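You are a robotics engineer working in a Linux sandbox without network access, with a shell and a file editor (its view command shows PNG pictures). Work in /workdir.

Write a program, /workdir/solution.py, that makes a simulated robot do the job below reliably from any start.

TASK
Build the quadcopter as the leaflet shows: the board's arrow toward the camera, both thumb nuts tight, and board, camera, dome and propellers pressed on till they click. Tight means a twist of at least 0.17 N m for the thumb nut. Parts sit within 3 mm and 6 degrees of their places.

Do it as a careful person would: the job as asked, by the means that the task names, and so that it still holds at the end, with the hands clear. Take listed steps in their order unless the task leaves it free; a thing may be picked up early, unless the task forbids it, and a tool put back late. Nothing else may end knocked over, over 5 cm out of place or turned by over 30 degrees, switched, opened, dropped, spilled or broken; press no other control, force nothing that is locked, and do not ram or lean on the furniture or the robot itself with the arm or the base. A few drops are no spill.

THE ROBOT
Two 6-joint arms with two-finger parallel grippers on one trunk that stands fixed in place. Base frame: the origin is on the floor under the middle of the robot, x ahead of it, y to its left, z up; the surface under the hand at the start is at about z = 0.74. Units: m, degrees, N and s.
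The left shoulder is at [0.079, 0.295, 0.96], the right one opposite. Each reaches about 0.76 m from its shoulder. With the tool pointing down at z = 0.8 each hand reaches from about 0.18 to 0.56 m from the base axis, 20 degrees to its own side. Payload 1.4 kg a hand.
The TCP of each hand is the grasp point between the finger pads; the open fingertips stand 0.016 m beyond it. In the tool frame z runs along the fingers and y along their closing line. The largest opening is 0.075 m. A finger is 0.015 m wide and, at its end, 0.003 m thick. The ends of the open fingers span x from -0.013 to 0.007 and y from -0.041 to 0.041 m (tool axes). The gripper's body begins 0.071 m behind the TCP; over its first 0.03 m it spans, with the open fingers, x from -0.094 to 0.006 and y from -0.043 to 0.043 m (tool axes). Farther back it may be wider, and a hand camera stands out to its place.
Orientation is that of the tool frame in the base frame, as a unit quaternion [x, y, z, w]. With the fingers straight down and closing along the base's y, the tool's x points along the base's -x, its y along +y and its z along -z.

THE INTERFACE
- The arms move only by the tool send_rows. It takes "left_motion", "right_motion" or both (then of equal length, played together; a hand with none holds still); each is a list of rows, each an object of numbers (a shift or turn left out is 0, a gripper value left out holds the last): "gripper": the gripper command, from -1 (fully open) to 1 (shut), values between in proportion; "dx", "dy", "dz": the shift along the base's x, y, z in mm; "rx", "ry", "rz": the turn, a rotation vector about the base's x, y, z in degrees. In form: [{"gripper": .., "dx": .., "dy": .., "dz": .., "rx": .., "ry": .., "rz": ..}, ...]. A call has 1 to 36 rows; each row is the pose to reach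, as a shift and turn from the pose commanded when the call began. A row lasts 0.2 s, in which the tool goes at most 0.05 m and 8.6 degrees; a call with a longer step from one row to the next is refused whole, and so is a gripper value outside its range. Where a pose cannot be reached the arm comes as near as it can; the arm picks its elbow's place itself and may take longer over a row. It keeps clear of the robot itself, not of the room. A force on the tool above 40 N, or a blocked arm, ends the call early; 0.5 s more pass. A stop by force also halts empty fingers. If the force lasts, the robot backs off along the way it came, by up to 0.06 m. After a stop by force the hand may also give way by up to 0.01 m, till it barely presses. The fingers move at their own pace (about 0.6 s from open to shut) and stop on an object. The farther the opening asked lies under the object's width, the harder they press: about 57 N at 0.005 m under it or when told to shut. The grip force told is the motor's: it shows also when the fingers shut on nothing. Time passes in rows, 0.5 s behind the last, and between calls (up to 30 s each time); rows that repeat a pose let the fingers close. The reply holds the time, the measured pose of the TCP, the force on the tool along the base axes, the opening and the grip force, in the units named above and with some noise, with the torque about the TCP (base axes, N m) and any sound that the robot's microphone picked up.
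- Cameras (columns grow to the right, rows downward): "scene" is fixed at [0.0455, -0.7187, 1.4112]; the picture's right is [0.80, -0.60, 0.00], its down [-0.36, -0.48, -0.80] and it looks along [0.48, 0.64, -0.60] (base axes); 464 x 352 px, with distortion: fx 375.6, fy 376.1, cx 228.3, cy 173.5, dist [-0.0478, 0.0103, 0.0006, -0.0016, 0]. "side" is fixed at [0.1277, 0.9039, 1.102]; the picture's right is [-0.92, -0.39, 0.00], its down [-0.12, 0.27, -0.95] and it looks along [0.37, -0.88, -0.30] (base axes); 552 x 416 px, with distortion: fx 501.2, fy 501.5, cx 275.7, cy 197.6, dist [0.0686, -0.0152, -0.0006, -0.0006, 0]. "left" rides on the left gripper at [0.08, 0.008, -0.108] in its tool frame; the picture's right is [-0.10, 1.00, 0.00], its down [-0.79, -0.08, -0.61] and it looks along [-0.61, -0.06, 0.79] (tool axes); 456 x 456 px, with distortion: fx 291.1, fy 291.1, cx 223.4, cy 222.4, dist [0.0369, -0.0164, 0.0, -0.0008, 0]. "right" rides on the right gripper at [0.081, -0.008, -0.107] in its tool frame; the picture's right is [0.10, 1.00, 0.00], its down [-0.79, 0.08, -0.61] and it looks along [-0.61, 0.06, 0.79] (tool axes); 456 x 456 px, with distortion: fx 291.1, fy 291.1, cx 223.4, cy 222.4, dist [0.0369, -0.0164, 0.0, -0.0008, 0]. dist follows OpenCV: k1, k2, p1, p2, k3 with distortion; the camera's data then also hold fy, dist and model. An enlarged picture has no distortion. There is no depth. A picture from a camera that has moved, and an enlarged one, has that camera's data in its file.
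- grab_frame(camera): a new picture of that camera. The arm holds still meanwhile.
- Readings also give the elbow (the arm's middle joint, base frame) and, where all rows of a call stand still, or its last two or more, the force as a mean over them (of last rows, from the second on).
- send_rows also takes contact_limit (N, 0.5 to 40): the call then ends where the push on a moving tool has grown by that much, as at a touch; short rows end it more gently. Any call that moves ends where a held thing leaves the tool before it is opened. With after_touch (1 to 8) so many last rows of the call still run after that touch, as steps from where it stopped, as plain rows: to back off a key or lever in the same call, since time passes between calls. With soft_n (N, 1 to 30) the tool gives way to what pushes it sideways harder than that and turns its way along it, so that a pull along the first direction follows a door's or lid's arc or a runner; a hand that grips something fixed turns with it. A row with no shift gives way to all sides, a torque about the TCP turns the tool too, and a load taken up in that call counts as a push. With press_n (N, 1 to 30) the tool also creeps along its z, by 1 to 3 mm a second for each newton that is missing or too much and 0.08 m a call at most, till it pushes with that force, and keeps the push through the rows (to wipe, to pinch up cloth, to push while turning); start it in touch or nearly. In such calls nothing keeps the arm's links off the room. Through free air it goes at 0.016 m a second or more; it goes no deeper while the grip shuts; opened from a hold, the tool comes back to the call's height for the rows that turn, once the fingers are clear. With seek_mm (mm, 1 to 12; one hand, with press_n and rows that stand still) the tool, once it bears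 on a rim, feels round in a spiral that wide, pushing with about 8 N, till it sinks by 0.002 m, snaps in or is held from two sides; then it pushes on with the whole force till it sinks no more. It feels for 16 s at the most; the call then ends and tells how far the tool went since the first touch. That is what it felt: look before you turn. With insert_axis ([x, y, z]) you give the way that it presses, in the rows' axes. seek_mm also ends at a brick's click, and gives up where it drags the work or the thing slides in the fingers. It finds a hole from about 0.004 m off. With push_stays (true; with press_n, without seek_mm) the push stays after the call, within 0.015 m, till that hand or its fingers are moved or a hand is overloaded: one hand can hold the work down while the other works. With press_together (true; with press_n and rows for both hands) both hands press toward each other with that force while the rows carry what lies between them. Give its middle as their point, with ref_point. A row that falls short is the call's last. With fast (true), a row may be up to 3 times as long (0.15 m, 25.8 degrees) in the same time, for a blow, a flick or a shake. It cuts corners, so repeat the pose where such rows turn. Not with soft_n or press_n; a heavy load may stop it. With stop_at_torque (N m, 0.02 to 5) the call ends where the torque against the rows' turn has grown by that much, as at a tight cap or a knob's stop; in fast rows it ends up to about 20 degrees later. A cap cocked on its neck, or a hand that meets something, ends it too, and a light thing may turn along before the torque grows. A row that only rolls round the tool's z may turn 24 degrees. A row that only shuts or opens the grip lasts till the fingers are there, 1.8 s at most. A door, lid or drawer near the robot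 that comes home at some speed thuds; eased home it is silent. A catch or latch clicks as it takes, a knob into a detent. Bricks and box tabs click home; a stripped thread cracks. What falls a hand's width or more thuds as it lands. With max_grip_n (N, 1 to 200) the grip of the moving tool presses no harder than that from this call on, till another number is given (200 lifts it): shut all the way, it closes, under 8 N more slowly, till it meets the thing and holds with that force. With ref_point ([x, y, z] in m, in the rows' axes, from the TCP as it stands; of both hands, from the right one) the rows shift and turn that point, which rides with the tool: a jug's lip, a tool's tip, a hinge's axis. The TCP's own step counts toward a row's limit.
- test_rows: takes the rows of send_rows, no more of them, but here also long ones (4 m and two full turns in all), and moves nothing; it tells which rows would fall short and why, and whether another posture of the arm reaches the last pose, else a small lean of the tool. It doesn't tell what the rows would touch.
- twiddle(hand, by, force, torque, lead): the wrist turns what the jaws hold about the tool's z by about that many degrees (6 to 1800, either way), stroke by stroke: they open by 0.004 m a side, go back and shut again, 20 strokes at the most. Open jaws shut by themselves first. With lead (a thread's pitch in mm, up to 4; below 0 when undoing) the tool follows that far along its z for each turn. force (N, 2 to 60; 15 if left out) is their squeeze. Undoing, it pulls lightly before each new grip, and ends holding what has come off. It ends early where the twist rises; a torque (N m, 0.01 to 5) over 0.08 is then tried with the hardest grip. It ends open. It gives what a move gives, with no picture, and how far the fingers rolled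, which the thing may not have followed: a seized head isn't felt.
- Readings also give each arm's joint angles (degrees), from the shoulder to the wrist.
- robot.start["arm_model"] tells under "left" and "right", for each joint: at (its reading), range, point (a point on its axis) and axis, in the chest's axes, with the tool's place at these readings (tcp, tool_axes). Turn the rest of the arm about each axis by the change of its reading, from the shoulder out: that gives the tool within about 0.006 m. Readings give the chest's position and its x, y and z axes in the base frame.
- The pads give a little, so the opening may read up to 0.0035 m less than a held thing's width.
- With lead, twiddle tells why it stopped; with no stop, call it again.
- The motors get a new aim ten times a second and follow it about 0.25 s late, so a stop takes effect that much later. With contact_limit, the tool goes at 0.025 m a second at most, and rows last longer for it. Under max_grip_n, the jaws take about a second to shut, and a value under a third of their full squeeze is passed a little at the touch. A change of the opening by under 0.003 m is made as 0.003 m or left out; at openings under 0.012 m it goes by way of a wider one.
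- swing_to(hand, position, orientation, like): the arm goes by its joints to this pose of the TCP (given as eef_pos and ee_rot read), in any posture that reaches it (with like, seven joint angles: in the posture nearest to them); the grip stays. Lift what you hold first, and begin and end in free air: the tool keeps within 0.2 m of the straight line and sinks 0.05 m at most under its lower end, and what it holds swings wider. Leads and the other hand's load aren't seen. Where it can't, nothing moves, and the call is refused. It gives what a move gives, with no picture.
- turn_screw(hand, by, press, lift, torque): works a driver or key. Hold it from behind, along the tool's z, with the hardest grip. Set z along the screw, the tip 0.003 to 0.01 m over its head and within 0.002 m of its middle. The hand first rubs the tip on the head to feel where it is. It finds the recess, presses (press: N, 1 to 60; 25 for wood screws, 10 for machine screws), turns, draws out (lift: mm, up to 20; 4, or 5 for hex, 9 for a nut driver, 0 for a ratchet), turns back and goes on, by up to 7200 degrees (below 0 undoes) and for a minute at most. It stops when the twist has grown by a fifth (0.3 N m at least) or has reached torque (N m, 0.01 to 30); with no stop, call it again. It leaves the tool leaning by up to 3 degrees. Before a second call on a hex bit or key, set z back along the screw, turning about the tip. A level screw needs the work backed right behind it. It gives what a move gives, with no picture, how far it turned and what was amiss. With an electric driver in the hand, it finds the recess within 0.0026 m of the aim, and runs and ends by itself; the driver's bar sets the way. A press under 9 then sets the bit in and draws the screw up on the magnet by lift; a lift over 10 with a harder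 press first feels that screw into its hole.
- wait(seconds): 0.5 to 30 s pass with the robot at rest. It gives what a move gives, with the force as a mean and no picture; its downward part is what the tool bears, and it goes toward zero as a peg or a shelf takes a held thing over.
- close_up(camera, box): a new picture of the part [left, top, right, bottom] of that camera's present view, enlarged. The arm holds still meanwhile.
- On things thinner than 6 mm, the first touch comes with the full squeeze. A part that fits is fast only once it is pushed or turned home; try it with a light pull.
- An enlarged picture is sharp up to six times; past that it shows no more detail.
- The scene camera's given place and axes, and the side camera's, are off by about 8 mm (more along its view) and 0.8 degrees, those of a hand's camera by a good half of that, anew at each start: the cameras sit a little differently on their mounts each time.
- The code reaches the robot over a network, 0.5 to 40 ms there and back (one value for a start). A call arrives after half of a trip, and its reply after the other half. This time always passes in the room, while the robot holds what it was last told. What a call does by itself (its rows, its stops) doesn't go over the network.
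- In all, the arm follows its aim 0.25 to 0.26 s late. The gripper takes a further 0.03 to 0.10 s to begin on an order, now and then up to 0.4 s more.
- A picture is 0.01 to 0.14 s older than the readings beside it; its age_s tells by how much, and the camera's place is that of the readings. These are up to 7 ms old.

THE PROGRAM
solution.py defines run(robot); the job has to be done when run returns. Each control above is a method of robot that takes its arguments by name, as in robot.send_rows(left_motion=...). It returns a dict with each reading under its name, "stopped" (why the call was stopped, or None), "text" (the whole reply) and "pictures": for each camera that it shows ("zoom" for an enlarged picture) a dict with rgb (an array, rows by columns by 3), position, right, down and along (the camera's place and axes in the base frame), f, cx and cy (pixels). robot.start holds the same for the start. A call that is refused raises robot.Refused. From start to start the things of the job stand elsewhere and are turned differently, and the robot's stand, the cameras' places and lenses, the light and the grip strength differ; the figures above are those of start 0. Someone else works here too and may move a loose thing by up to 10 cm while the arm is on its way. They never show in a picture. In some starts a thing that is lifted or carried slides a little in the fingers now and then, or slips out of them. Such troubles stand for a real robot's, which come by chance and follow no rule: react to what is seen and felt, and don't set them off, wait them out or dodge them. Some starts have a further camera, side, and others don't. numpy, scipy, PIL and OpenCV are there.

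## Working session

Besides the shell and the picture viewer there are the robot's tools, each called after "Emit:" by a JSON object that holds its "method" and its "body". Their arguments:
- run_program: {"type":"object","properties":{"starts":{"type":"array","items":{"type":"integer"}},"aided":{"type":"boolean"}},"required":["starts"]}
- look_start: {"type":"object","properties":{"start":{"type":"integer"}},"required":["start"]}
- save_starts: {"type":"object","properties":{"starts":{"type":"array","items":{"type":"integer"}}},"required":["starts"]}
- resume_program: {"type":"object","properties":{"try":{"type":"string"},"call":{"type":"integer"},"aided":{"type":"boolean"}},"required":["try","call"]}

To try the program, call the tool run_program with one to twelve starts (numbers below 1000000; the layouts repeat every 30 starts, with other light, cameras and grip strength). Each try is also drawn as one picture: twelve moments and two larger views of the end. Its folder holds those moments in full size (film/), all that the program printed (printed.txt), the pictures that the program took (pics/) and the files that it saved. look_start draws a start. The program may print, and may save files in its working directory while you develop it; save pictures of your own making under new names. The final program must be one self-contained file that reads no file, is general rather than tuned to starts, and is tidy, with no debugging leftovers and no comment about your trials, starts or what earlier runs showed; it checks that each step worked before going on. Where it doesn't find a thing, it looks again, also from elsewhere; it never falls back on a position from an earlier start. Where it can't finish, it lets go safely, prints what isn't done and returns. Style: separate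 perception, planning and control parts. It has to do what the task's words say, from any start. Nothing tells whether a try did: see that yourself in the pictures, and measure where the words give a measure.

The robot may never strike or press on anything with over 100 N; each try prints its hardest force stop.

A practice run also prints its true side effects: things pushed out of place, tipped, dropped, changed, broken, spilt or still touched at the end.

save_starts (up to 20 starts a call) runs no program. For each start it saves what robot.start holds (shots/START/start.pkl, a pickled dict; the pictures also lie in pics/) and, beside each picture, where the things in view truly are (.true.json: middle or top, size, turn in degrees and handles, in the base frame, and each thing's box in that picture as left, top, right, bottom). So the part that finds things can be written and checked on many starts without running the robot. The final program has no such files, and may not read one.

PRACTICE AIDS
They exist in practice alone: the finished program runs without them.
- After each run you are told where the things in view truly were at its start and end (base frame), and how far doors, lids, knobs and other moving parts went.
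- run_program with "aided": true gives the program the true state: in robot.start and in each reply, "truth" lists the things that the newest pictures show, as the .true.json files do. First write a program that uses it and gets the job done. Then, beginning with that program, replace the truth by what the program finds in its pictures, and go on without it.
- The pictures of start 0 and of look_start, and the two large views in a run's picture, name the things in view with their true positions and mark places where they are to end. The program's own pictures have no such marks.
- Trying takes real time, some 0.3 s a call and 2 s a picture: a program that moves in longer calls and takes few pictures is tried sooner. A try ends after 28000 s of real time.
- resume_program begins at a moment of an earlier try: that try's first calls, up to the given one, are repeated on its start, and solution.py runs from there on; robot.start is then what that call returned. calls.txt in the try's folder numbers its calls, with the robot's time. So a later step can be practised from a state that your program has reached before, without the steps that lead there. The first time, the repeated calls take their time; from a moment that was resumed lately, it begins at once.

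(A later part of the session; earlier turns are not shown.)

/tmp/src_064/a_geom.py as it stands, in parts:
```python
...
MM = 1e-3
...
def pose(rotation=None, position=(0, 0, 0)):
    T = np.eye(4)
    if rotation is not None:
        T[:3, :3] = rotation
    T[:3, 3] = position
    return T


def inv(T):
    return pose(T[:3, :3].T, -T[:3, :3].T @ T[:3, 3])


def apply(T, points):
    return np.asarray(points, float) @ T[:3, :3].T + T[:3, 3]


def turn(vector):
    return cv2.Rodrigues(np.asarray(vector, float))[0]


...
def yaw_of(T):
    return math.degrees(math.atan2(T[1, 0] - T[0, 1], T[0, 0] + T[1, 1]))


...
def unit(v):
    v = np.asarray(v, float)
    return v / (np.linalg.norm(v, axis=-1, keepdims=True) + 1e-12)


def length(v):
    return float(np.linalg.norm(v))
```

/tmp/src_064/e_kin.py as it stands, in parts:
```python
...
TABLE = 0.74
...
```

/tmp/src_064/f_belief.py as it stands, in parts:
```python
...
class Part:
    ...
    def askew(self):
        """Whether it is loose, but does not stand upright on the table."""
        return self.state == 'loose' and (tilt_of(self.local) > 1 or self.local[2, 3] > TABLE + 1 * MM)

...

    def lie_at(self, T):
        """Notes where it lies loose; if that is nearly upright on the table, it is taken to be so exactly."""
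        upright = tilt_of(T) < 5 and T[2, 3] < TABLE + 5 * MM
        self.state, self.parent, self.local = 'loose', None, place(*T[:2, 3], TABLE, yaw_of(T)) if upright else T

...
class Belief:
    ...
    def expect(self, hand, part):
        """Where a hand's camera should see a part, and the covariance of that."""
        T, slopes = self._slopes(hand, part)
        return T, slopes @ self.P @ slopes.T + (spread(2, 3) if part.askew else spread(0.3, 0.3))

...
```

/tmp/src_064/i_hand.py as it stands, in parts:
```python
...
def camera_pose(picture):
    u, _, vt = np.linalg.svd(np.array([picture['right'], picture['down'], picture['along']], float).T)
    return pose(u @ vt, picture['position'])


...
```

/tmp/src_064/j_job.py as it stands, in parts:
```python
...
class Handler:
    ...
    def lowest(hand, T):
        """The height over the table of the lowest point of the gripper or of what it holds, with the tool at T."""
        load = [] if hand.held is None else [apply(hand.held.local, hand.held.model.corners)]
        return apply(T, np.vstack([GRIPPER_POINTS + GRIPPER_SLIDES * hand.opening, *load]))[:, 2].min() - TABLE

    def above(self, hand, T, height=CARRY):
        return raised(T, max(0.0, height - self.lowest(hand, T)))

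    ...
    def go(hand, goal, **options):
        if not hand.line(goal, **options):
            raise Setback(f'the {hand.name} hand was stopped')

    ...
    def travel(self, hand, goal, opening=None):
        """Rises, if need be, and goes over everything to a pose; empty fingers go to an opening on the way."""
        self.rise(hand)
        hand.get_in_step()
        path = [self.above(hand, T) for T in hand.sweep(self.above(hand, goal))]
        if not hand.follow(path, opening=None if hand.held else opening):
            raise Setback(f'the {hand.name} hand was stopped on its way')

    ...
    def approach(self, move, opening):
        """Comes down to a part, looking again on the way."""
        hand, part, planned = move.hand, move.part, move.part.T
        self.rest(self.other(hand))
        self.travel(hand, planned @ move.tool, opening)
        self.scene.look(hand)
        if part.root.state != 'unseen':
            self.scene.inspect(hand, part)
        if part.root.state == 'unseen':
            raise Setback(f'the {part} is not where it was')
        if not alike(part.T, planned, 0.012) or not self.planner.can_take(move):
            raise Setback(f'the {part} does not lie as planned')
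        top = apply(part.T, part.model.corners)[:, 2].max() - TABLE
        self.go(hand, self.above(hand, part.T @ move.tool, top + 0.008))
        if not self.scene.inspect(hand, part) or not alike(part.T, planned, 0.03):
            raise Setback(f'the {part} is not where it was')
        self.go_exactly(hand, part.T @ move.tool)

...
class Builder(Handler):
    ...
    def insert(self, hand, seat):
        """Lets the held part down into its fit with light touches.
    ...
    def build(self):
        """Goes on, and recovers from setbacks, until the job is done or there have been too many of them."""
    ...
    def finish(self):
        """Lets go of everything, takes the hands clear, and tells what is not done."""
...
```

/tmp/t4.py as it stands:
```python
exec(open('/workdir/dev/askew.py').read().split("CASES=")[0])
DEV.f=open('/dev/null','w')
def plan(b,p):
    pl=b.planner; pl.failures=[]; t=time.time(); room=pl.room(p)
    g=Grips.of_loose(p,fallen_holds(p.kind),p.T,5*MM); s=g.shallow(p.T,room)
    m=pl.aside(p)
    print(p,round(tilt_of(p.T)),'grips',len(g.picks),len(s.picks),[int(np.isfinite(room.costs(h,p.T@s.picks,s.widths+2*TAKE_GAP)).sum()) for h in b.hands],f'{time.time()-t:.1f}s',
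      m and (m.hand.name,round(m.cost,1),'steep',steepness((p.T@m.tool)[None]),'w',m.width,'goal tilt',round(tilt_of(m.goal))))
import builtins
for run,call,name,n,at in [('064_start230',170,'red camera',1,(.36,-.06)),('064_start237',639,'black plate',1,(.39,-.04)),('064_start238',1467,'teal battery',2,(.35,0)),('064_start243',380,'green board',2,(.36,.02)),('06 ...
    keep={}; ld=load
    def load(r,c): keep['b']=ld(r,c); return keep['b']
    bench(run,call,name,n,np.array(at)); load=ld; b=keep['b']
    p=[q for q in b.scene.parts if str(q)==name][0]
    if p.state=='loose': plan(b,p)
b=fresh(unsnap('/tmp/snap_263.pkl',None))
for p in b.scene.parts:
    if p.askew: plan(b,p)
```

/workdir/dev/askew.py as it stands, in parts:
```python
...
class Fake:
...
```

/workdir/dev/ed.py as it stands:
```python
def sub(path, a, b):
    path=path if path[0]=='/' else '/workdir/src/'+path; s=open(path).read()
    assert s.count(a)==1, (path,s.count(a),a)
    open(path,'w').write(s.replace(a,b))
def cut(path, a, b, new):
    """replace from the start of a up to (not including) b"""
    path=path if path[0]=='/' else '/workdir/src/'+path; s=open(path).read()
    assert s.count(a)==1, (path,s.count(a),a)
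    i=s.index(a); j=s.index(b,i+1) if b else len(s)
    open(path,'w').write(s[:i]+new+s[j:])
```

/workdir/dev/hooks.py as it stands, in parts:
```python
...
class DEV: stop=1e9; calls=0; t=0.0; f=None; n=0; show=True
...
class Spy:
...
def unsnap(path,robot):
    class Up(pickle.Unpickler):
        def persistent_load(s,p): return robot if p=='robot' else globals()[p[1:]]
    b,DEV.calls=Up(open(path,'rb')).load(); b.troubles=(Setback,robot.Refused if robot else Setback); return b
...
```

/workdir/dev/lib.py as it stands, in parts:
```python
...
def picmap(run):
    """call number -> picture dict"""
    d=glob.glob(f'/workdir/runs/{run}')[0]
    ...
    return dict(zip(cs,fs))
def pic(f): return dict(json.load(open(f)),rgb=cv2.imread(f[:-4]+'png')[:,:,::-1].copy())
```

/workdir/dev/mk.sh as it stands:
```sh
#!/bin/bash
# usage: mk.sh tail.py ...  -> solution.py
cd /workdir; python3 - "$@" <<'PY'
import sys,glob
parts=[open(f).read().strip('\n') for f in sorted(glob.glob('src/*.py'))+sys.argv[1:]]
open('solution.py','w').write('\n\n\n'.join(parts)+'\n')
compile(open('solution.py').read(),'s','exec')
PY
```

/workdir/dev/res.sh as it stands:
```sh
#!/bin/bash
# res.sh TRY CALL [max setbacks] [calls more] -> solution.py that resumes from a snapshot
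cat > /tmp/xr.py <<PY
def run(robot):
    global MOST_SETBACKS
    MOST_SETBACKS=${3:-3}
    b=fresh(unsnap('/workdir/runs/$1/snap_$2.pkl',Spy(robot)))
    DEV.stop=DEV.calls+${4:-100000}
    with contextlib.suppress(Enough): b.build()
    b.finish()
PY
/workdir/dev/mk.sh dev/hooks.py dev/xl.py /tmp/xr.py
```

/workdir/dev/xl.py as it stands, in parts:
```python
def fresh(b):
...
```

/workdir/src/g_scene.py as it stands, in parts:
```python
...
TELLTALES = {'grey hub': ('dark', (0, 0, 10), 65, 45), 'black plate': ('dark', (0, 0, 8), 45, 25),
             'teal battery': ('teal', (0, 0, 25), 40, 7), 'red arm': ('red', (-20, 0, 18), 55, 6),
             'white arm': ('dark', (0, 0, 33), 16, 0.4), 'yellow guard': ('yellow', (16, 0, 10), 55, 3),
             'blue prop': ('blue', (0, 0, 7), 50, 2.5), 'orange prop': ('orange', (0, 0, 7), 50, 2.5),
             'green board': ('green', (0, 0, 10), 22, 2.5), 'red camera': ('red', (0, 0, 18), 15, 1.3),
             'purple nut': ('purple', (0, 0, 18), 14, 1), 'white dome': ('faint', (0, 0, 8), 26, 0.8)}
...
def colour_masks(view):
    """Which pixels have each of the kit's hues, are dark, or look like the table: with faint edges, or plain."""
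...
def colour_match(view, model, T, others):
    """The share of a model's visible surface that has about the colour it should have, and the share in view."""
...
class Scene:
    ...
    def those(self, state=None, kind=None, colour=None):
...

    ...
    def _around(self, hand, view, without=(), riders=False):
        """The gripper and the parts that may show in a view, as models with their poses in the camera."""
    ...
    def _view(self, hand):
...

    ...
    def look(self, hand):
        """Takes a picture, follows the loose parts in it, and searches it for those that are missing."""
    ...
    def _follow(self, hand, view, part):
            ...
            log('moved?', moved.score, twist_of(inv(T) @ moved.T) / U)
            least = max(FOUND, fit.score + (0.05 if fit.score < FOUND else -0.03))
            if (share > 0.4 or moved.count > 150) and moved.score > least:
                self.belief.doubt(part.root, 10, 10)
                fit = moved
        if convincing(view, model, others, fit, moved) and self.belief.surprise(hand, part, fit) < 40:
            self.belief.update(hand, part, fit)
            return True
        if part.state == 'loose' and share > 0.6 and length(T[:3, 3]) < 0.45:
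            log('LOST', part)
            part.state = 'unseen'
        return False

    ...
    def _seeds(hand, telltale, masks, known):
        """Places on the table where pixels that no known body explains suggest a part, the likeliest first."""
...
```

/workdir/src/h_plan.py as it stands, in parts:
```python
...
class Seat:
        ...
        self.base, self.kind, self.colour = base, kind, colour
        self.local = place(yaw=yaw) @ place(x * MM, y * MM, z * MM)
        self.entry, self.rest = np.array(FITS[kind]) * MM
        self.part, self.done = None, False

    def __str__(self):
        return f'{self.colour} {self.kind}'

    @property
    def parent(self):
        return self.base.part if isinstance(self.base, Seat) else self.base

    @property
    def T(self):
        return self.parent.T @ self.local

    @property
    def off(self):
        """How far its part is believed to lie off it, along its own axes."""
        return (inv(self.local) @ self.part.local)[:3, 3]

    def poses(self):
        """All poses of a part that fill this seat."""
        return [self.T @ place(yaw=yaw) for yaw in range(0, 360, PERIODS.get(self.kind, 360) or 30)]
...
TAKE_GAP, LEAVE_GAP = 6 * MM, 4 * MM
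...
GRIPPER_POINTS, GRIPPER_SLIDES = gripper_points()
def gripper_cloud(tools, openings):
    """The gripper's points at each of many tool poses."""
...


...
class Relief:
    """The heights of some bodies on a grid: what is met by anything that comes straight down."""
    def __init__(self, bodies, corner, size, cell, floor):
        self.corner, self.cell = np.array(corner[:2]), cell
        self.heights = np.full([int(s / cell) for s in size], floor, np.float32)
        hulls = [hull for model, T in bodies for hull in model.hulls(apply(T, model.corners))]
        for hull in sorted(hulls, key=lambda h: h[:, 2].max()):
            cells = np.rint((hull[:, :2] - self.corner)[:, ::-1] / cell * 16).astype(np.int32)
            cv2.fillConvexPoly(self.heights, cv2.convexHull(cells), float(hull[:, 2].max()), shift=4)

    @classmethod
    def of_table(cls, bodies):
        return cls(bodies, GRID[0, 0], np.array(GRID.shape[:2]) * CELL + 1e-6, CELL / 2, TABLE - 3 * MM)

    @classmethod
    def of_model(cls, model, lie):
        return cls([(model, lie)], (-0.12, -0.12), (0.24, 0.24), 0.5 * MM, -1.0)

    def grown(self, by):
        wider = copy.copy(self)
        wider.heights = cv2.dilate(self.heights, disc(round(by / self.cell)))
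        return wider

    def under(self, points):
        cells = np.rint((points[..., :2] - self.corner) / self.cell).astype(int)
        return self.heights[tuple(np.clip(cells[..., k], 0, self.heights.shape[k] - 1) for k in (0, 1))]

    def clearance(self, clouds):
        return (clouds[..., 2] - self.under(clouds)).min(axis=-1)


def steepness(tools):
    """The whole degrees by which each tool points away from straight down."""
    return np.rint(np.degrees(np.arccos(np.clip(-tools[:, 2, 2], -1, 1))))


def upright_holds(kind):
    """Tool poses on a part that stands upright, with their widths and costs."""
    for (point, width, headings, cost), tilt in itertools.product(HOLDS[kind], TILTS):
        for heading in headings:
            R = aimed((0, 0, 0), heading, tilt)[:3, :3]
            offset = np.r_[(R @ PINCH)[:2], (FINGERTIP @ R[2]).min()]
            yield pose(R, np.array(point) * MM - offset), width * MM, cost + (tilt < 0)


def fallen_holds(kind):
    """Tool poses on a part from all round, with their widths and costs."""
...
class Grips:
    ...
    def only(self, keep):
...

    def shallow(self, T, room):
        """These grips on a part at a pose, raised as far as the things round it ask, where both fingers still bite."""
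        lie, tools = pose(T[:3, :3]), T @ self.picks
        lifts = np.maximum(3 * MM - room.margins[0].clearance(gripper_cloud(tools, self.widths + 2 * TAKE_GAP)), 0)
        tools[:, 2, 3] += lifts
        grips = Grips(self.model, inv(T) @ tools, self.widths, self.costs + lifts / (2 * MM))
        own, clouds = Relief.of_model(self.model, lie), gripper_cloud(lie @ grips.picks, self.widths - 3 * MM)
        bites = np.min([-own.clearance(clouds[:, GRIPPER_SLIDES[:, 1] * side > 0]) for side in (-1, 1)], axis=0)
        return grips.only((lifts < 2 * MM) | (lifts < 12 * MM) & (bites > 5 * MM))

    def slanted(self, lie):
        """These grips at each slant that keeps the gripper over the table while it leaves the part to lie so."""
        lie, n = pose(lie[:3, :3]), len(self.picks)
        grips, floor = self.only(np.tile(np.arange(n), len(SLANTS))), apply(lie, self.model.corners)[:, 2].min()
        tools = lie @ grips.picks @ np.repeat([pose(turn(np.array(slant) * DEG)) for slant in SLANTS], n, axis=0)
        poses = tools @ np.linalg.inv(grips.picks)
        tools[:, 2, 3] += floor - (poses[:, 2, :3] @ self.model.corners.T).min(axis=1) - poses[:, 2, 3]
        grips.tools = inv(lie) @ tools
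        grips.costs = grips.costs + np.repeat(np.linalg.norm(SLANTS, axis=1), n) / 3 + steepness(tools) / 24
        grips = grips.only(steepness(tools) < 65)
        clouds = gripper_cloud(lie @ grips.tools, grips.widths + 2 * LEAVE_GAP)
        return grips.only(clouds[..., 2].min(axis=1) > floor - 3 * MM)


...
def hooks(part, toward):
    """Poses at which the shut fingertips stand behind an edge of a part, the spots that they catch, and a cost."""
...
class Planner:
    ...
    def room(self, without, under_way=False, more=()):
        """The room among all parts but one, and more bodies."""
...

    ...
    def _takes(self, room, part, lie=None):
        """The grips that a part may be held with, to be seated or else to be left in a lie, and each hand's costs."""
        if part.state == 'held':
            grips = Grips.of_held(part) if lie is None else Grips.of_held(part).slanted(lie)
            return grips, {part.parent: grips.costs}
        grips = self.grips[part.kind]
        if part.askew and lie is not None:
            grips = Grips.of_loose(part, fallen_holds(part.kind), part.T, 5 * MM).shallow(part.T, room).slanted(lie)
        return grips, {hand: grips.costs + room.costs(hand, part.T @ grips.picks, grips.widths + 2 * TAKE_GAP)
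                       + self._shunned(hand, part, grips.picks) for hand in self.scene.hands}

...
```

View /workdir/v/a.png

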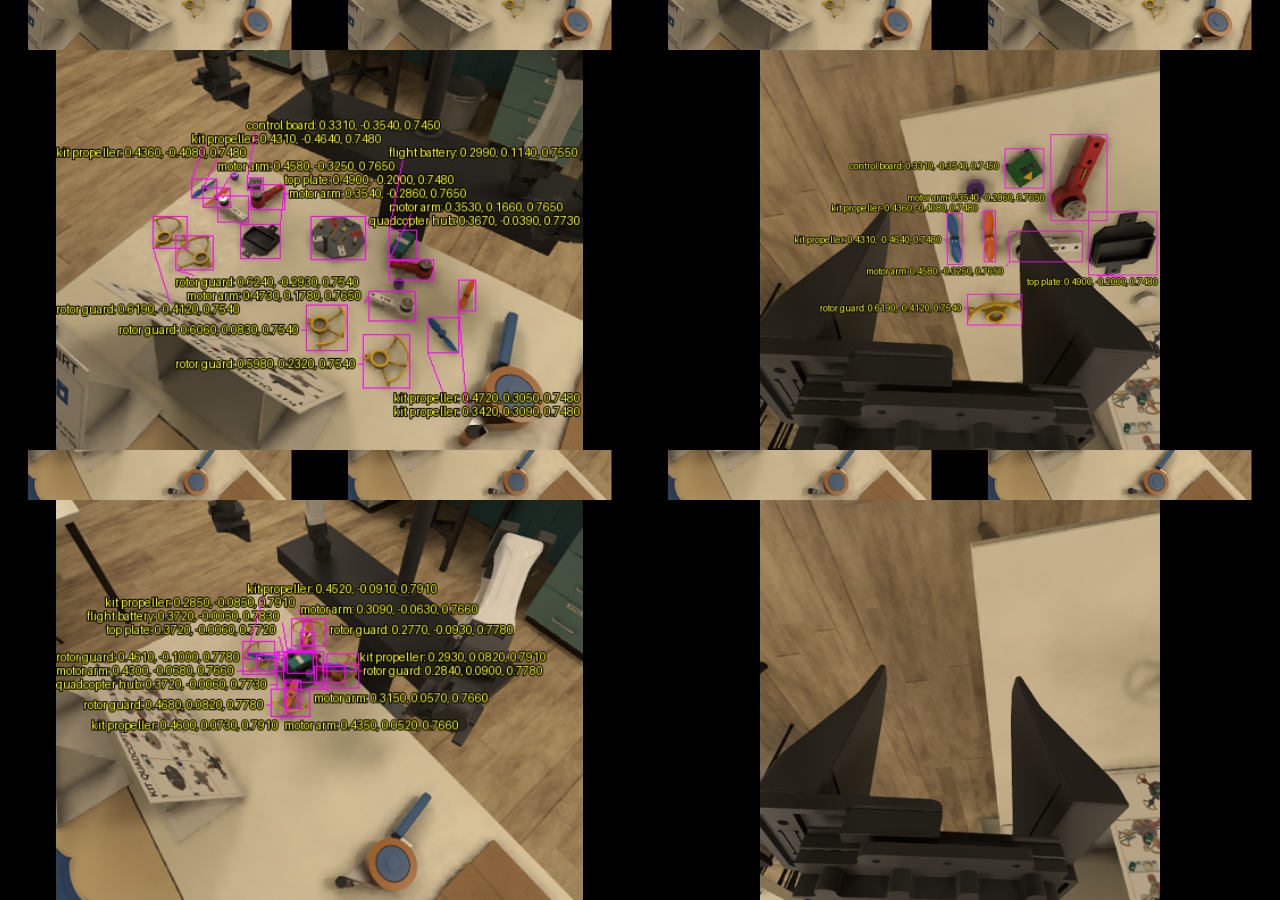

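```bash
cd /workdir; cat src/a_geom.py | sed -n 1,110p | grep -nE "^def |^[A-Z]+ =" ; cat > /tmp/e4.py <<'EOF'
import sys; sys.path.insert(0,'/workdir/dev')
from ed import *
sub('f_belief.py',"""    def lie_at(self, T):""",'''    @property
    def up(self):
        """The way along which fingers come clear of it: the vertical, turned to run along its own faces."""
        vertical = self.T[2, :3]
        kept = np.arange(3) == np.argmax(np.abs(vertical))
        return self.T[:3, :3] @ unit(vertical * (kept if self.period or kept[2] else (1, 1, 0)))

    def lie_at(self, T):''')
cut('h_plan.py',"    @classmethod\n    def of_loose(","    @classmethod\n    def of_held",'''    @classmethod
    def of_loose(cls, part, holds, lie, least_gap=3 * MM, up=(0, 0, 1)):
        """Those holds at which the open fingers come down past the part itself when it lies so, given its way up."""
        lie, grips = pose(lie[:3, :3]), cls(part.model, *zip(*holds))
        grips = grips.only(steepness(lie @ grips.picks) < 55)
        grips.costs = grips.costs + steepness(lie @ grips.picks) / 12
        lie = levelled(up) @ lie
        own = Relief.of_model(part.model, lie).grown(1.5 * MM)
        return grips.only(np.all([own.clearance(gripper_cloud(lie @ grips.picks, grips.widths + 2 * gap)) > 1 * MM
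                                  for gap in (least_gap, TAKE_GAP)], axis=0))

    @classmethod
    def of_askew(cls, part, room):
        """The grips on a part that lies askew, raised as far as the things round it ask, if both fingers still bite."""
        grips = cls.of_loose(part, fallen_holds(part.kind), part.T, 5 * MM, part.up)
        tools, lie = part.T @ grips.picks, levelled(part.up) @ pose(part.T[:3, :3])
        clouds = gripper_cloud(tools, grips.widths + 2 * TAKE_GAP)
        clearances = [room.margins[0].clearance(clouds + back * MM * part.up) for back in (0, 12, 24, 36)]
        lifts = np.maximum(3 * MM - np.min(clearances, axis=0), 0) / part.up[2]
        tools[:, :3, 3] += np.outer(lifts, part.up)
        grips = cls(part.model, inv(part.T) @ tools, grips.widths, grips.costs + lifts / (2 * MM))
        own, clouds = Relief.of_model(part.model, lie), gripper_cloud(lie @ grips.picks, grips.widths - 3 * MM)
        bites = np.min([-own.clearance(clouds[:, GRIPPER_SLIDES[:, 1] * side > 0]) for side in (-1, 1)], axis=0)
        return grips.only((lifts < 2 * MM) | (lifts < 12 * MM) & (bites > 4 * MM))

''')
cut('h_plan.py',"    def shallow(","    def slanted(","")
sub('h_plan.py',"Grips.of_loose(part, fallen_holds(part.kind), part.T, 5 * MM).shallow(part.T, room).slanted(lie)","Grips.of_askew(part, room).slanted(lie)")
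sub('h_plan.py',"def upright_holds(kind):",'''def levelled(up):
    """The least turn that makes a direction the vertical."""
    axis = np.cross(up, (0, 0, 1))
    return pose(turn(axis / np.sinc(math.asin(length(axis)) / math.pi)))


def upright_holds(kind):''')
sub('j_job.py',"""        self.travel(hand, planned @ move.tool, opening)
        self.scene.look(hand)
        if part.root""","""        self.travel(hand, planned @ move.tool, opening)
        self.scene.look(hand)
        if part.root""")
sub('j_job.py',"""        top = apply(part.T, part.model.corners)[:, 2].max() - TABLE
        self.go(hand, self.above(hand, part.T @ move.tool, top + 0.008))
""","""        T, top = part.T @ move.tool, apply(part.T, part.model.corners)[:, 2].max() - TABLE
        self.go(hand, pose(None, (top + 0.008 - self.lowest(hand, T)) * part.up / part.up[2]) @ T)
""")
EOF
python3 /tmp/e4.py; sed -i 's/g=Grips.of_loose(p,fallen_holds(p.kind),p.T,5\*MM); s=g.shallow(p.T,room)/g=Grips.of_loose(p,fallen_holds(p.kind),p.T,5*MM,p.up); s=Grips.of_askew(p,room)/; s/(.064_start230.,170,/("064_start230",129,/' /tmp/t4.py; python3 /tmp/t4.py 2>&1 | grep -v "real zoom"
```

```text
22:MM = 1e-3
23:DEG = math.pi / 180
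26:def pose(rotation=None, position=(0, 0, 0)):
34:def inv(T):
38:def apply(T, points):
42:def turn(vector):
46:def turn_of(R):
50:def rx(degrees):
54:def ry(degrees):
58:def rz(degrees):
62:def place(x=0.0, y=0.0, z=0.0, yaw=0.0):
66:def yaw_of(T):
70:def tilt_of(T):
74:def wrap(degrees, period=360.0):
78:def twist(step):
83:def twist_of(T):
87:def skew(v):
91:def adjoint(T):
97:def spread(shift_mm, turn_deg):
102:def unit(v):
107:def length(v):
>> 064_start230 134 loose [36.12 -6.35 76.2 ] 90 1.2s
red camera 90 grips 66 40 [10, 26] 0.9s ('right', np.float64(16.2), 'steep', array([50.]), 'w', np.float64(0.029), 'goal tilt', 0)
>> 064_start237 642 loose [40.27 -7.69 76.77] 20 0.8s
black plate 20 grips 20 20 [8, 7] 0.9s ('right', np.float64(1.7), 'steep', array([2.]), 'w', np.float64(0.0442), 'goal tilt', 0)
>> 064_start238 1470 loose [34.99 -0.98 77.97] 22 0.7s
>> 064_start238 1474 loose [35.17 -0.75 77.57] 22 0.7s
teal battery 22 grips 44 44 [14, 8] 1.2s ('left', np.float64(7.4), 'steep', array([24.]), 'w', np.float64(0.0367), 'goal tilt', 0)
>> 064_start243 383 unseen [36.  2. 74.] 0 0.9s
>> 064_start243 387 loose [38.98 -0.32 76.46] 173 0.9s
green board 173 grips 88 0 [0, 0] 0.5s None
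>> 064_start232 569 loose [37.05  2.05 75.99] 90 1.3s
red camera 90 grips 66 40 [14, 12] 0.9s ('left', np.float64(20.8), 'steep', array([10.]), 'w', np.float64(0.022), 'goal tilt', 0)
white arm 89 grips 68 38 [12, 4] 0.6s ('left', np.float64(18.3), 'steep', array([12.]), 'w', np.float64(0.043000000000000003), 'goal tilt', 0)
```

```bash
cd /workdir; ls runs/064_start230 | grep snap | tr '\n' ' '; ls runs/064_start237 | grep snap | tr '\n' ' '; cat > dev/lose.sh <<'EOF'
#!/bin/bash
# lose.sh TRY CALL [max setbacks] [calls more] -> resumes from a snapshot with the dropped parts to be searched anew
cat > /tmp/xr.py <<PY
def run(robot):
    global MOST_SETBACKS
    MOST_SETBACKS=${3:-6}
    b=fresh(unsnap('/workdir/runs/$1/snap_$2.pkl',Spy(robot)))
    for p in b.scene.parts:
        if p.askew: p.state,p.sought='unseen',False
    b.planner.failures=[]
    DEV.stop=DEV.calls+${4:-100000}
    with contextlib.suppress(Enough): b.build()
    b.finish()
PY
/workdir/dev/mk.sh dev/hooks.py dev/xl.py /tmp/xr.py
EOF
chmod +x dev/lose.sh; dev/lose.sh 064_start230 177 6 130
```

```text
snap_116.pkl snap_135.pkl snap_155.pkl snap_177.pkl snap_182.pkl snap_185.pkl snap_188.pkl snap_191.pkl snap_194.pkl snap_197.pkl snap_76.pkl snap_96.pkl snap_104.pkl snap_119.pkl snap_138.pkl snap_158.pkl snap_176.pkl snap_179.pkl snap_199.pkl snap_219.pkl snap_239.pkl snap_260.pkl snap_278.pkl snap_310.pkl snap_325.pkl snap_346.pkl snap_401.pkl snap_428.pkl snap_431.pkl snap_462.pkl snap_492.pkl snap_521.pkl snap_559.pkl snap_579.pkl snap_599.pkl snap_625.pkl snap_643.pkl snap_647.pkl snap_651.pkl snap_655.pkl snap_659.pkl snap_663.pkl snap_667.pkl snap_671.pkl snap_83.pkl 
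```

Emit:
{"method": "resume_program", "body": {"try": "064_start230", "call": 177}}

```text
start 230: the program ran to its end; ended at 321 s after 143 calls; force stops 0; side effects: none; picture: runs/065_start230/film.png
truly, at the start (base frame, m): quadcopter hub middle [0.481, -0.005, 0.773], turned -81.0 degrees; motor arm middle [0.376, -0.275, 0.765], turned -91.0 degrees; rotor guard middle [0.603, -0.202, 0.754], turned -108.0 degrees; motor arm middle [0.406, 0.201, 0.765], turned -108.0 degrees; rotor guard middle [0.59, 0.215, 0.754], turned 86.0 degrees; motor arm middle [0.3, 0.259, 0.765], turned 95.0 degrees; rotor guard middle [0.55, 0.35, 0.754], turned 80.0 degrees; motor arm middle [0.462, -0.29, 0.765], turned -66.0 degrees; rotor guard middle [0.714, -0.379, 0.754], turned 24.0 degrees; top plate middle [0.465, -0.16, 0.748], turned -2.0 degrees; flight battery middle [0.616, 0.094, 0.755], turned -170.0 degrees; kit propeller middle [0.363, -0.398, 0.748], turned -110.0 degrees; kit propeller middle [0.49, 0.226, 0.748], turned 106.0 degrees; kit propeller middle [0.419, 0.358, 0.748], turned 168.0 degrees; kit propeller middle [0.481, -0.399, 0.748], turned -34.0 degrees; control board middle [0.3, -0.077, 0.745], turned -101.0 degrees
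truly, at the end (base frame, m): quadcopter hub middle [0.374, -0.045, 0.773], turned -89.0 degrees; motor arm middle [0.376, -0.275, 0.765], turned -91.0 degrees; rotor guard middle [0.603, -0.202, 0.754], turned -108.0 degrees; motor arm middle [0.406, 0.201, 0.765], turned -108.0 degrees; rotor guard middle [0.59, 0.215, 0.754], turned 86.0 degrees; motor arm middle [0.3, 0.259, 0.765], turned 95.0 degrees; rotor guard middle [0.55, 0.35, 0.754], turned 80.0 degrees; motor arm middle [0.462, -0.29, 0.765], turned -66.0 degrees; rotor guard middle [0.714, -0.379, 0.754], turned 24.0 degrees; top plate middle [0.583, -0.358, 0.748], turned -89.0 degrees; flight battery middle [0.55, 0.12, 0.755], turned -179.0 degrees; kit propeller middle [0.363, -0.398, 0.748], turned -110.0 degrees; kit propeller middle [0.49, 0.226, 0.748], turned 106.0 degrees; kit propeller middle [0.419, 0.358, 0.748], turned 168.0 degrees; kit propeller middle [0.481, -0.399, 0.748], turned -34.0 degrees; control board middle [0.374, -0.045, 0.756], turned -89.0 degrees
Setback: the green board is not where it was.
Not done: the white arm.
Not done: the white arm.
Not done: the red arm.
Not done: the red arm.
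Not done: the black plate.
Not done: the purple nut.
Not done: the purple nut.
Not done: the yellow guard.
Not done: the yellow guard.
Not done: the yellow guard.
Not done: the yellow guard.
Not done: the blue prop.
Not done: the orange prop.
Not done: the blue prop.
Not done: the orange prop.
Not done: the teal battery.
Not done: the white dome.
```

```bash
cd /workdir; grep -E "SETBACK|MOVE|askew |lie |gripped|DOWN|PRESS|take error" runs/065_start230/log.txt | cut -c1-165 | head -40; dev/lose.sh 064_start237 643 6 110
```

```text
182 176s askew red camera 0.77 196.00 [36.11 -6.4  76.21] 90.01 0.44
182 176s MOVE red camera right 15.24 tilt 40.00 [36.11 -6.4 ] [ 49. -24.] -60.00 aside
185 182s lie red camera 90.22 0.84 0.34 [(0.34, 0.84, 90), (0.27, 0.77, 90), (0.23, 0.74, 90), (0.22, 0.73, 90), (0.22, 0.72, 180), (0.21, 0.7, 0)]
187 184s lie red camera 90.02 0.81 0.31 [(0.31, 0.81, 90), (0.25, 0.76, 0), (0.23, 0.74, 90), (0.19, 0.69, 180), (0.18, 0.7, 90), (0.18, 0.69, 90)]
188 185s take error [-0.66  0.71  0.34 -0.2   0.07 -0.09]
189 186s gripped red camera 27.90 29.00
198 195s DOWN 0.69
201 197s MOVE red camera right 0.18 tilt 0.00 [ 49.16 -23.84] [30.6  -4.21] -89.93 seat
204 200s lie red camera 0.00 0.73 0.23 [(0.23, 0.74, 180), (0.23, 0.73, 0), (0.09, 0.63, 90), (0.08, 0.61, 90), (0.08, 0.58, 90), (0.08, 0.58, 0)]
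206 202s lie red camera 0.00 0.75 0.25 [(0.25, 0.75, 0), (0.21, 0.71, 180), (0.11, 0.6, 90), (0.07, 0.57, 180), (0.06, 0.56, 90), (0.06, 0.56, 0)]
207 203s take error [-0.12 -0.17  0.25  0.15  0.15  0.09]
208 204s gripped red camera 21.10 22.00
230 226s PRESS 15 False [1.1, -1.0, 16.1] [-0.69  0.04 -0.69 -0.2   0.13 -0.2 ]
231 229s PRESS 23 True [-3.8, -4.8, 22.9] [-0.38 -0.14 -2.76 -0.43  0.13 -0.21]
238 238s MOVE green board right 0.38 tilt 0.00 [ 52.8 -28.3] [36.29 -4.25] -90.01 seat
247 248s lie green board 0.00 0.82 0.32 [(0.32, 0.82, 0), (0.21, 0.72, 0), (0.14, 0.64, 0), (0.14, 0.63, 0)]
249 249s SETBACK the green board is not where it was
253 253s lie green board 0.00 0.88 0.38 [(0.38, 0.88, 0), (0.26, 0.76, 0), (0.13, 0.64, 0), (0.12, 0.62, 0)]
253 253s MOVE green board right 0.41 tilt 0.00 [ 50.53 -23.39] [36.29 -4.26] -90.01 seat
256 256s lie green board 0.00 0.82 0.32 [(0.32, 0.82, 0), (0.21, 0.71, 0), (0.13, 0.64, 0), (0.13, 0.63, 0)]
258 257s lie green board 0.00 0.85 0.35 [(0.35, 0.85, 0), (0.25, 0.75, 0), (0.14, 0.65, 0), (0.12, 0.62, 0)]
259 258s take error [-0.82 -1.55  0.87  0.15 -0.12  0.12]
260 260s gripped green board 35.00 36.00
295 283s PRESS 15 True [-1.9, -1.4, 13.2] [ 0.18  0.02 -2.2  -0.02 -0.12  0.12]
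300 288s MOVE teal battery left 8.40 tilt 32.00 [60.83  9.4 ] [52.78 13.08] 173.48 aside
310 306s take error [-3.23  0.34 -0.55 -0.03 -0.16  0.18]
311 306s take error [ 0.84  1.54 -0.04 -0.37 -0.06 -0.02]
```

Emit:
{"method": "resume_program", "body": {"try": "064_start237", "call": 643}}

```text
start 237: the program ran to its end; ended at 673 s after 102 calls; force stops 0; side effects: none; picture: runs/066_start237/film.png
truly, at the start (base frame, m): quadcopter hub middle [0.45, -0.065, 0.773], turned -90.0 degrees; motor arm middle [0.275, -0.355, 0.765], turned -117.0 degrees; rotor guard middle [0.548, -0.31, 0.754], turned -93.0 degrees; motor arm middle [0.264, 0.159, 0.765], turned 112.0 degrees; rotor guard middle [0.515, 0.081, 0.754], turned -90.0 degrees; motor arm middle [0.388, 0.106, 0.765], turned -176.0 degrees; rotor guard middle [0.551, 0.281, 0.754], turned 90.0 degrees; motor arm middle [0.402, -0.323, 0.765], turned 135.0 degrees; rotor guard middle [0.641, -0.437, 0.754], turned 80.0 degrees; top plate middle [0.44, -0.2, 0.748], turned 0.0 degrees; flight battery middle [0.59, -0.093, 0.755], turned -81.0 degrees; kit propeller middle [0.386, -0.449, 0.748], turned -18.0 degrees; kit propeller middle [0.384, 0.221, 0.748], turned 60.0 degrees; kit propeller middle [0.687, 0.241, 0.748], turned 82.0 degrees; kit propeller middle [0.513, -0.447, 0.748], turned 86.0 degrees; control board middle [0.291, -0.168, 0.745], turned -112.0 degrees
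truly, at the end (base frame, m): quadcopter hub middle [0.399, -0.094, 0.773], turned -81.0 degrees; motor arm middle [0.35, -0.163, 0.766], turned -126.0 degrees; rotor guard middle [0.548, -0.31, 0.754], turned -93.0 degrees; motor arm middle [0.33, -0.044, 0.766], turned 144.0 degrees; rotor guard middle [0.564, 0.189, 0.754], turned -30.0 degrees; motor arm middle [0.449, -0.025, 0.766], turned 55.0 degrees; rotor guard middle [0.551, 0.281, 0.754], turned 90.0 degrees; motor arm middle [0.469, -0.142, 0.766], turned -33.0 degrees; rotor guard middle [0.641, -0.437, 0.754], turned 80.0 degrees; top plate middle [0.391, -0.227, 0.748], turned -120.0 degrees; flight battery middle [0.492, -0.266, 0.755], turned -60.0 degrees; kit propeller middle [0.386, -0.449, 0.748], turned -18.0 degrees; kit propeller middle [0.282, 0.303, 0.748], turned -21.0 degrees; kit propeller middle [0.687, 0.241, 0.748], turned 82.0 degrees; kit propeller middle [0.513, -0.447, 0.748], turned 86.0 degrees; control board middle [0.399, -0.094, 0.756], turned -81.0 degrees
Setback: the grey hub is not where it was.
Setback: the grey hub is not where it was.
Setback: the grey hub is not where it was.
Setback: the grey hub is not where it was.
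Setback: the grey hub is not where it was.
Setback: the grey hub is not where it was.
Not done: the black plate.
Not done: the purple nut.
Not done: the purple nut.
Not done: the yellow guard.
Not done: the yellow guard.
Not done: the yellow guard.
Not done: the yellow guard.
Not done: the blue prop.
Not done: the orange prop.
Not done: the blue prop.
Not done: the orange prop.
Not done: the teal battery.
Not done: the white dome.
```

```bash
cd /workdir; grep -E "SETBACK|MOVE|askew |gripped|DOWN|take error|hub|held " runs/066_start237/log.txt | cut -c1-175 | head -60; python3 - <<'EOF'
import cv2,glob,numpy as np
fs=sorted(glob.glob('/workdir/runs/066_start237/o*.jpg'))[:24]
ims=[cv2.resize(cv2.imread(f),(256,256),interpolation=cv2.INTER_AREA) for f in fs]
while len(ims)%6: ims.append(0*ims[0])
cv2.imwrite('/workdir/v/a.png',np.vstack([np.hstack(ims[k:k+6]) for k in range(0,len(ims),6)]))
EOF
```

```text
645 604s follow right grey hub 0.94 2.13 0.71 775.20 3.71 [ 1.06  1.21  0.09  0.19 -0.11 -0.37]
647 604s askew black plate 0.81 454.00 [40.35 -7.8  76.78] 19.65 -1.45
647 604s MOVE black plate right 1.64 tilt 20.00 [40.35 -7.8 ] [ 39. -22.] -120.00 aside
650 608s follow right grey hub 0.64 2.80 0.79 712.00 0.70 [-0.32 -0.39 -0.07  0.19 -0.12 -0.03]
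654 611s take error [-2.14 -0.04 -0.2   0.04 -0.26  0.17]
655 612s gripped black plate 43.40 44.20
657 613s held black plate 0.75 406.00 [-0.04 -2.18 -0.94 -0.85  0.08 -0.22] free 0.77 [-0.01 -2.2  -1.37 -0.93 -0.04 -0.2 ]
661 618s follow right grey hub 0.10 3.73 0.15 120.00 5.94 [-0.86  0.84  1.28 -0.02 -0.2   0.39]
662 618s held black plate 0.73 439.40 [-0.05 -2.18 -0.89 -0.83  0.15 -0.26] free 0.74 [-0.04 -2.19 -1.2  -1.01  0.07 -0.25]
664 619s held black plate 0.77 438.00 [-0.04 -2.17 -0.82 -0.83  0.16 -0.26] free 0.77 [-0.04 -2.16 -1.02 -0.88  0.17 -0.24]
665 620s DOWN -0.18
668 622s follow right grey hub 0.06 3.60 0.13 124.60 4.04 [-0.63  0.8   1.09 -0.05 -0.11  0.29]
668 622s MOVE black plate right 0.27 tilt 0.00 [ 39.15 -22.08] [37.26  1.75] -90.02 seat
674 626s take error [ 0.04 -0.27  0.6  -0.14 -0.07  0.08]
675 628s gripped black plate 43.50 44.20
677 629s held black plate 0.82 486.40 [-0.02  0.27 -0.1  -0.25 -0.03 -0.2 ] free 0.81 [-0.02  0.28 -0.12 -0.24 -0.02 -0.2 ]
680 632s follow right grey hub 0.50 3.37 0.05 708.40 0.11 [-0.21 -0.04 -0.07  0.06 -0.06  0.09]
681 632s held black plate 0.75 450.80 [-0.06  0.33 -0.28 -0.29  0.17 -0.16] free 0.75 [-0.07  0.39 -0.37 -0.23  0.2  -0.15]
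682 632s held black plate 0.74 449.20 [-0.07  0.32 -0.27 -0.3   0.17 -0.15] free 0.74 [-0.08  0.39 -0.37 -0.24  0.19 -0.15]
682 632s follow right grey hub 0.29 5.36 0.04 686.80 0.79 [ 0.08  0.45  0.06  0.   -0.01  0.29]
683 632s follow right grey hub 0.50 3.01 0.05 702.40 0.09 [ 0.13 -0.06  0.02 -0.01  0.    0.13]
684 632s follow right grey hub 0.50 3.37 0.05 773.00 0.13 [ 0.16  0.14  0.07  0.04 -0.04  0.09]
684 632s SETBACK the grey hub is not where it was
684 632s MOVE black plate right 0.14 tilt 0.27 [37.35  1.98] [37.25  1.75] -90.02 seat
686 635s follow right grey hub 0.52 11.77 0.06 706.00 3.73 [-6.07 -0.07 -0.12 -0.01 -0.01  0.16]
687 635s held black plate 0.74 445.00 [-0.07  0.34 -0.29 -0.26  0.18 -0.14] free 0.74 [-0.08  0.41 -0.41 -0.2   0.21 -0.14]
688 635s held black plate 0.74 445.40 [-0.07  0.35 -0.3  -0.25  0.19 -0.15] free 0.75 [-0.08  0.41 -0.41 -0.21  0.21 -0.14]
688 635s follow right grey hub 0.28 20.90 0.05 667.40 5.23 [-6.94  0.69 -0.41 -0.05  0.08 -0.35]
689 635s follow right grey hub 0.53 11.74 0.06 704.20 1.62 [-2.13 -3.2  -0.22 -0.02 -0.01 -0.22]
690 635s follow right grey hub 0.49 13.16 0.05 738.00 2.43 [-2.67 -3.92 -0.04  0.08 -0.05 -0.69]
690 635s SETBACK the grey hub is not where it was
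690 635s MOVE black plate right 0.14 tilt 0.23 [37.2   1.75] [37.25  1.75] -90.01 seat
692 637s follow right grey hub 0.53 16.21 0.06 688.80 8.71 [12.19 -2.81  0.16  0.02  0.   -2.7 ]
693 637s held black plate 0.75 448.40 [-0.06  0.34 -0.26 -0.24  0.15 -0.15] free 0.75 [-0.07  0.39 -0.34 -0.21  0.18 -0.14]
694 637s held black plate 0.75 447.80 [-0.07  0.34 -0.26 -0.26  0.17 -0.14] free 0.75 [-0.07  0.39 -0.35 -0.23  0.18 -0.14]
694 637s follow right grey hub 0.29 28.94 0.04 679.60 2.31 [-6.28 -1.65 -0.12  0.03  0.02  0.61]
695 637s follow right grey hub 0.54 16.25 0.06 679.40 5.68 [ 9.82 -3.2   0.16  0.01 -0.01 -0.6 ]
696 637s follow right grey hub 0.49 18.39 0.05 772.40 4.83 [-2.49  9.19 -0.19  0.06  0.02 -0.05]
696 637s SETBACK the grey hub is not where it was
696 637s MOVE black plate right 0.96 tilt 0.23 [37.31  1.84] [ 39. -22.] -120.00 aside
700 642s held black plate 0.82 486.00 [-0.03  0.26 -0.11 -0.29 -0.02 -0.16] free 0.82 [-0.02  0.28 -0.15 -0.28 -0.01 -0.16]
702 643s held black plate 0.78 487.00 [-0.03  0.3  -0.13 -0.23  0.02 -0.14] free 0.77 [-0.02  0.32 -0.18 -0.21  0.02 -0.15]
703 644s DOWN -0.80
706 647s MOVE black plate right 1.96 tilt 16.00 [ 39.03 -21.99] [37.25  1.75] -90.02 seat
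712 651s take error [ 0.32  0.37 -0.59  0.06  0.07  0.06]
713 652s gripped black plate 43.40 44.20
715 653s held black plate 0.82 494.00 [ 0.09  0.14  0.22  0.02 -0.16 -0.03] free 0.82 [ 0.09  0.09  0.29  0.   -0.15 -0.04]
718 656s follow right grey hub 0.42 21.64 0.07 759.60 8.37 [ 9.13 12.25  0.21  0.02 -0.02 -0.33]
719 656s held black plate 0.77 436.20 [ 0.05  0.21  0.18  0.05 -0.06  0.03] free 0.76 [ 0.05  0.18  0.22  0.03 -0.07  0.02]
720 656s held black plate 0.77 437.20 [ 0.05  0.21  0.18  0.03 -0.05  0.03] free 0.77 [ 0.05  0.17  0.23  0.   -0.07  0.02]
720 656s follow right grey hub 0.23 37.48 0.04 672.00 0.48 [ 2.41 -1.35 -0.24 -0.14  0.05 -0.54]
721 656s follow right grey hub 0.42 21.53 0.07 763.80 8.14 [ 8.87 12.08  0.16  0.03 -0.06 -0.4 ]
722 656s follow right grey hub 0.42 21.87 0.06 654.80 0.57 [ 1.02 -3.53 -0.08  0.06 -0.05 -0.82]
722 656s SETBACK the grey hub is not where it was
722 656s MOVE black plate right 0.49 tilt 15.72 [37.08  2.  ] [37.25  1.74] -90.02 seat
724 659s follow right grey hub 0.43 24.84 0.07 755.00 7.14 [ 9.55 13.11 -0.01  0.03  0.03 -0.55]
725 659s held black plate 0.76 439.60 [ 0.05  0.2   0.19  0.03 -0.06  0.02] free 0.76 [ 0.05  0.16  0.23  0.   -0.07  0.03]
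726 659s held black plate 0.76 442.20 [ 0.04  0.21  0.18  0.05 -0.05  0.03] free 0.76 [ 0.05  0.18  0.22  0.03 -0.05  0.03]
726 659s follow right grey hub 0.24 43.17 0.04 774.40 9.80 [ 2.18 18.88 -0.14 -0.01  0.05 -0.28]
727 659s follow right grey hub 0.43 24.80 0.07 758.40 6.82 [ 9.31 12.79  0.04  0.02  0.03 -0.54]
```

View /workdir/v/a.png

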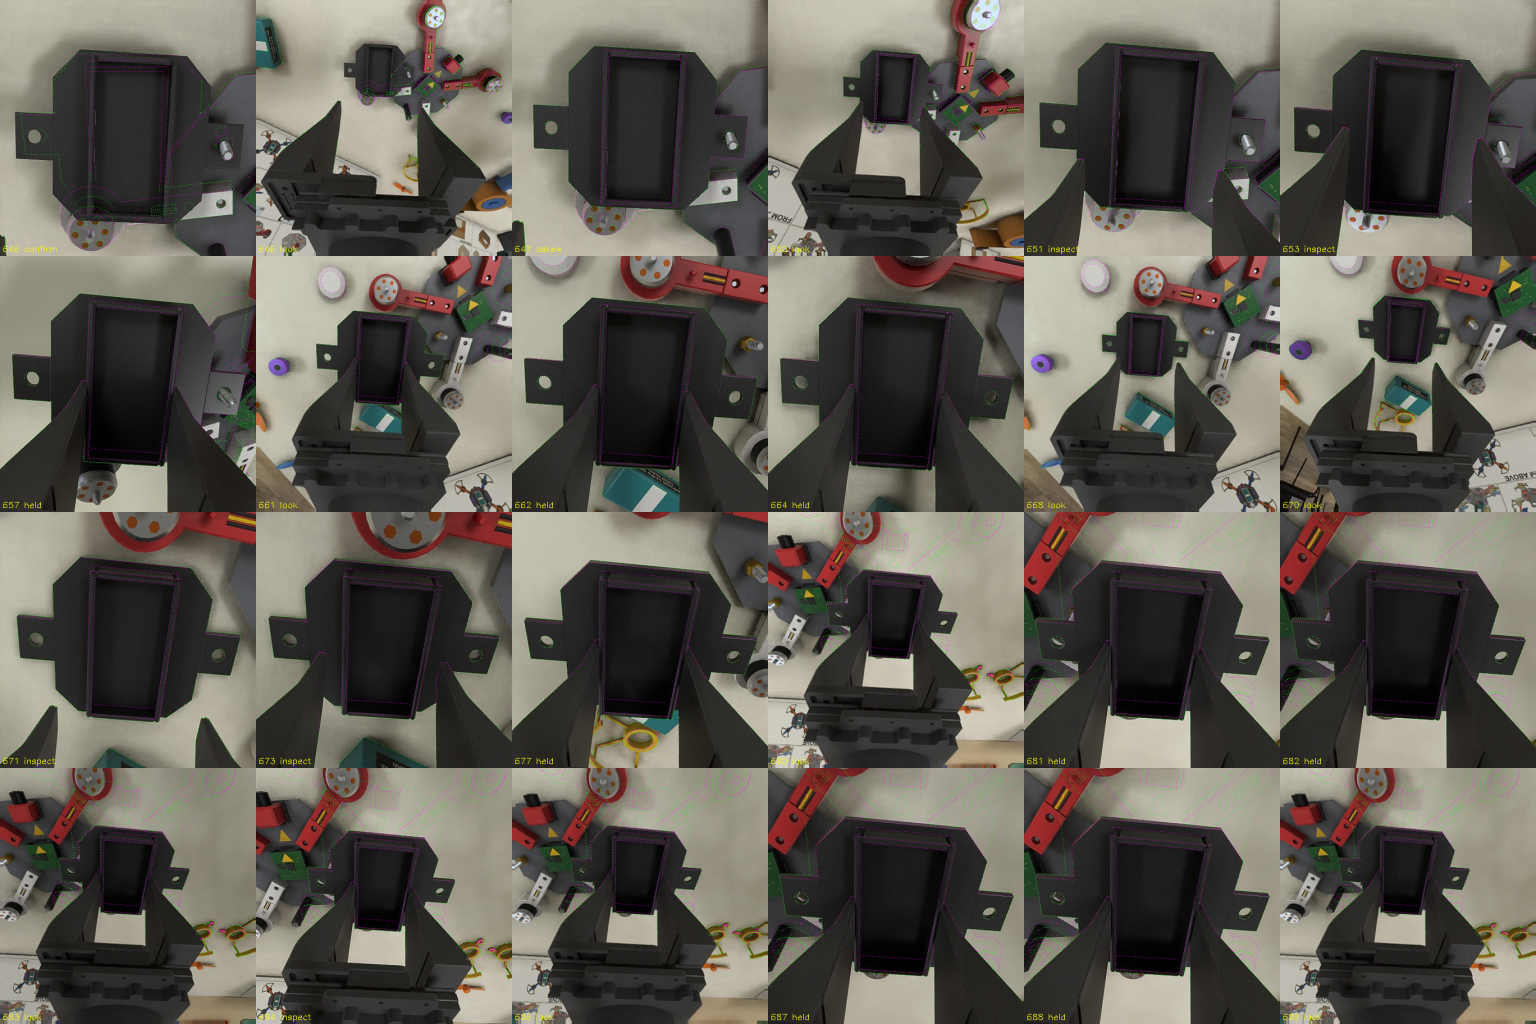

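```bash
cd /workdir; cat > /tmp/e5.py <<'EOF'
import sys; sys.path.insert(0,'/workdir/dev')
from ed import *
sub('g_scene.py',"        if part.state == 'loose' and share > 0.6 and length(T[:3, 3]) < 0.45:","""        plain = share > 0.6 or fit.count > 200 and fit.score < 0.2
        if part.state == 'loose' and plain and length(T[:3, 3]) < 0.45:""")
EOF
python3 /tmp/e5.py; cat > /tmp/t5.py <<'EOF'
exec(open('/workdir/dev/askew.py').read().split("def bench")[0])
DEV.f=open('/dev/null','w')
import random; random.seed(1)
res=collections.defaultdict(list)
for run in ['064_start264','064_start235','064_start238','064_start261']:
    pm=picmap(run); f=Fake(pm); f.real=False
    snaps=sorted(int(x.split('_')[-1][:-4]) for x in glob.glob(f'/workdir/runs/{run}/snap_*.pkl'))
    for s in snaps[::2]:
        c=max(c for c in pm if c<=s and 'zoom' not in pm[c])
        b=load(run,s); sc=b.scene; h=[h for h in b.hands if h.name in os.path.basename(pm[c])][0]; hub=sc.hub
        if hub.state!='loose': continue
        f.p,f.c=pic(pm[c]),c; h.robot=f; h.read=camera_pose(f.p)@inv(h.told_mount); h.swaying=False
        v=sc._view(h); T=sc.belief.expect(h,hub)[0]; share=colour_match(v,hub.model,T,sc._around(h,v,[hub],riders=True))[1]
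        if share<.65: continue
        T0=hub.T; hub.state='unseen'; sp=sc._seeds(h,TELLTALES['grey hub'],colour_masks(v),sc._around(h,v)); sc.look(h)
        res[len(sc.those('mounted'))].append((hub.state=='loose' and bool(length((hub.T-T0)[:3,3])<.006 and abs(yaw_of(inv(T0)@hub.T))<4),hub.state=='loose',len(sp)))
for k in sorted(res): print(k,' '.join(('ok' if a else 'WRONG' if s else f'miss{n}') for a,s,n in res[k]))
EOF
time python3 /tmp/t5.py
```

```text
0 ok ok miss1
1 ok miss0
2 miss0 miss1
3 miss0 miss1 ok miss1
4 miss0 miss0
5 miss1
6 miss0
7 ok ok ok ok
8 miss1
9 ok ok ok ok ok ok ok miss1 ok
11 miss0 miss0
12 miss0 miss0
13 miss0 miss1
14 miss0
15 miss1
16 miss1 miss1
17 miss0
18 miss0
19 miss0
real	0m45.201s
user	0m51.726s
sys	0m0.531s
```

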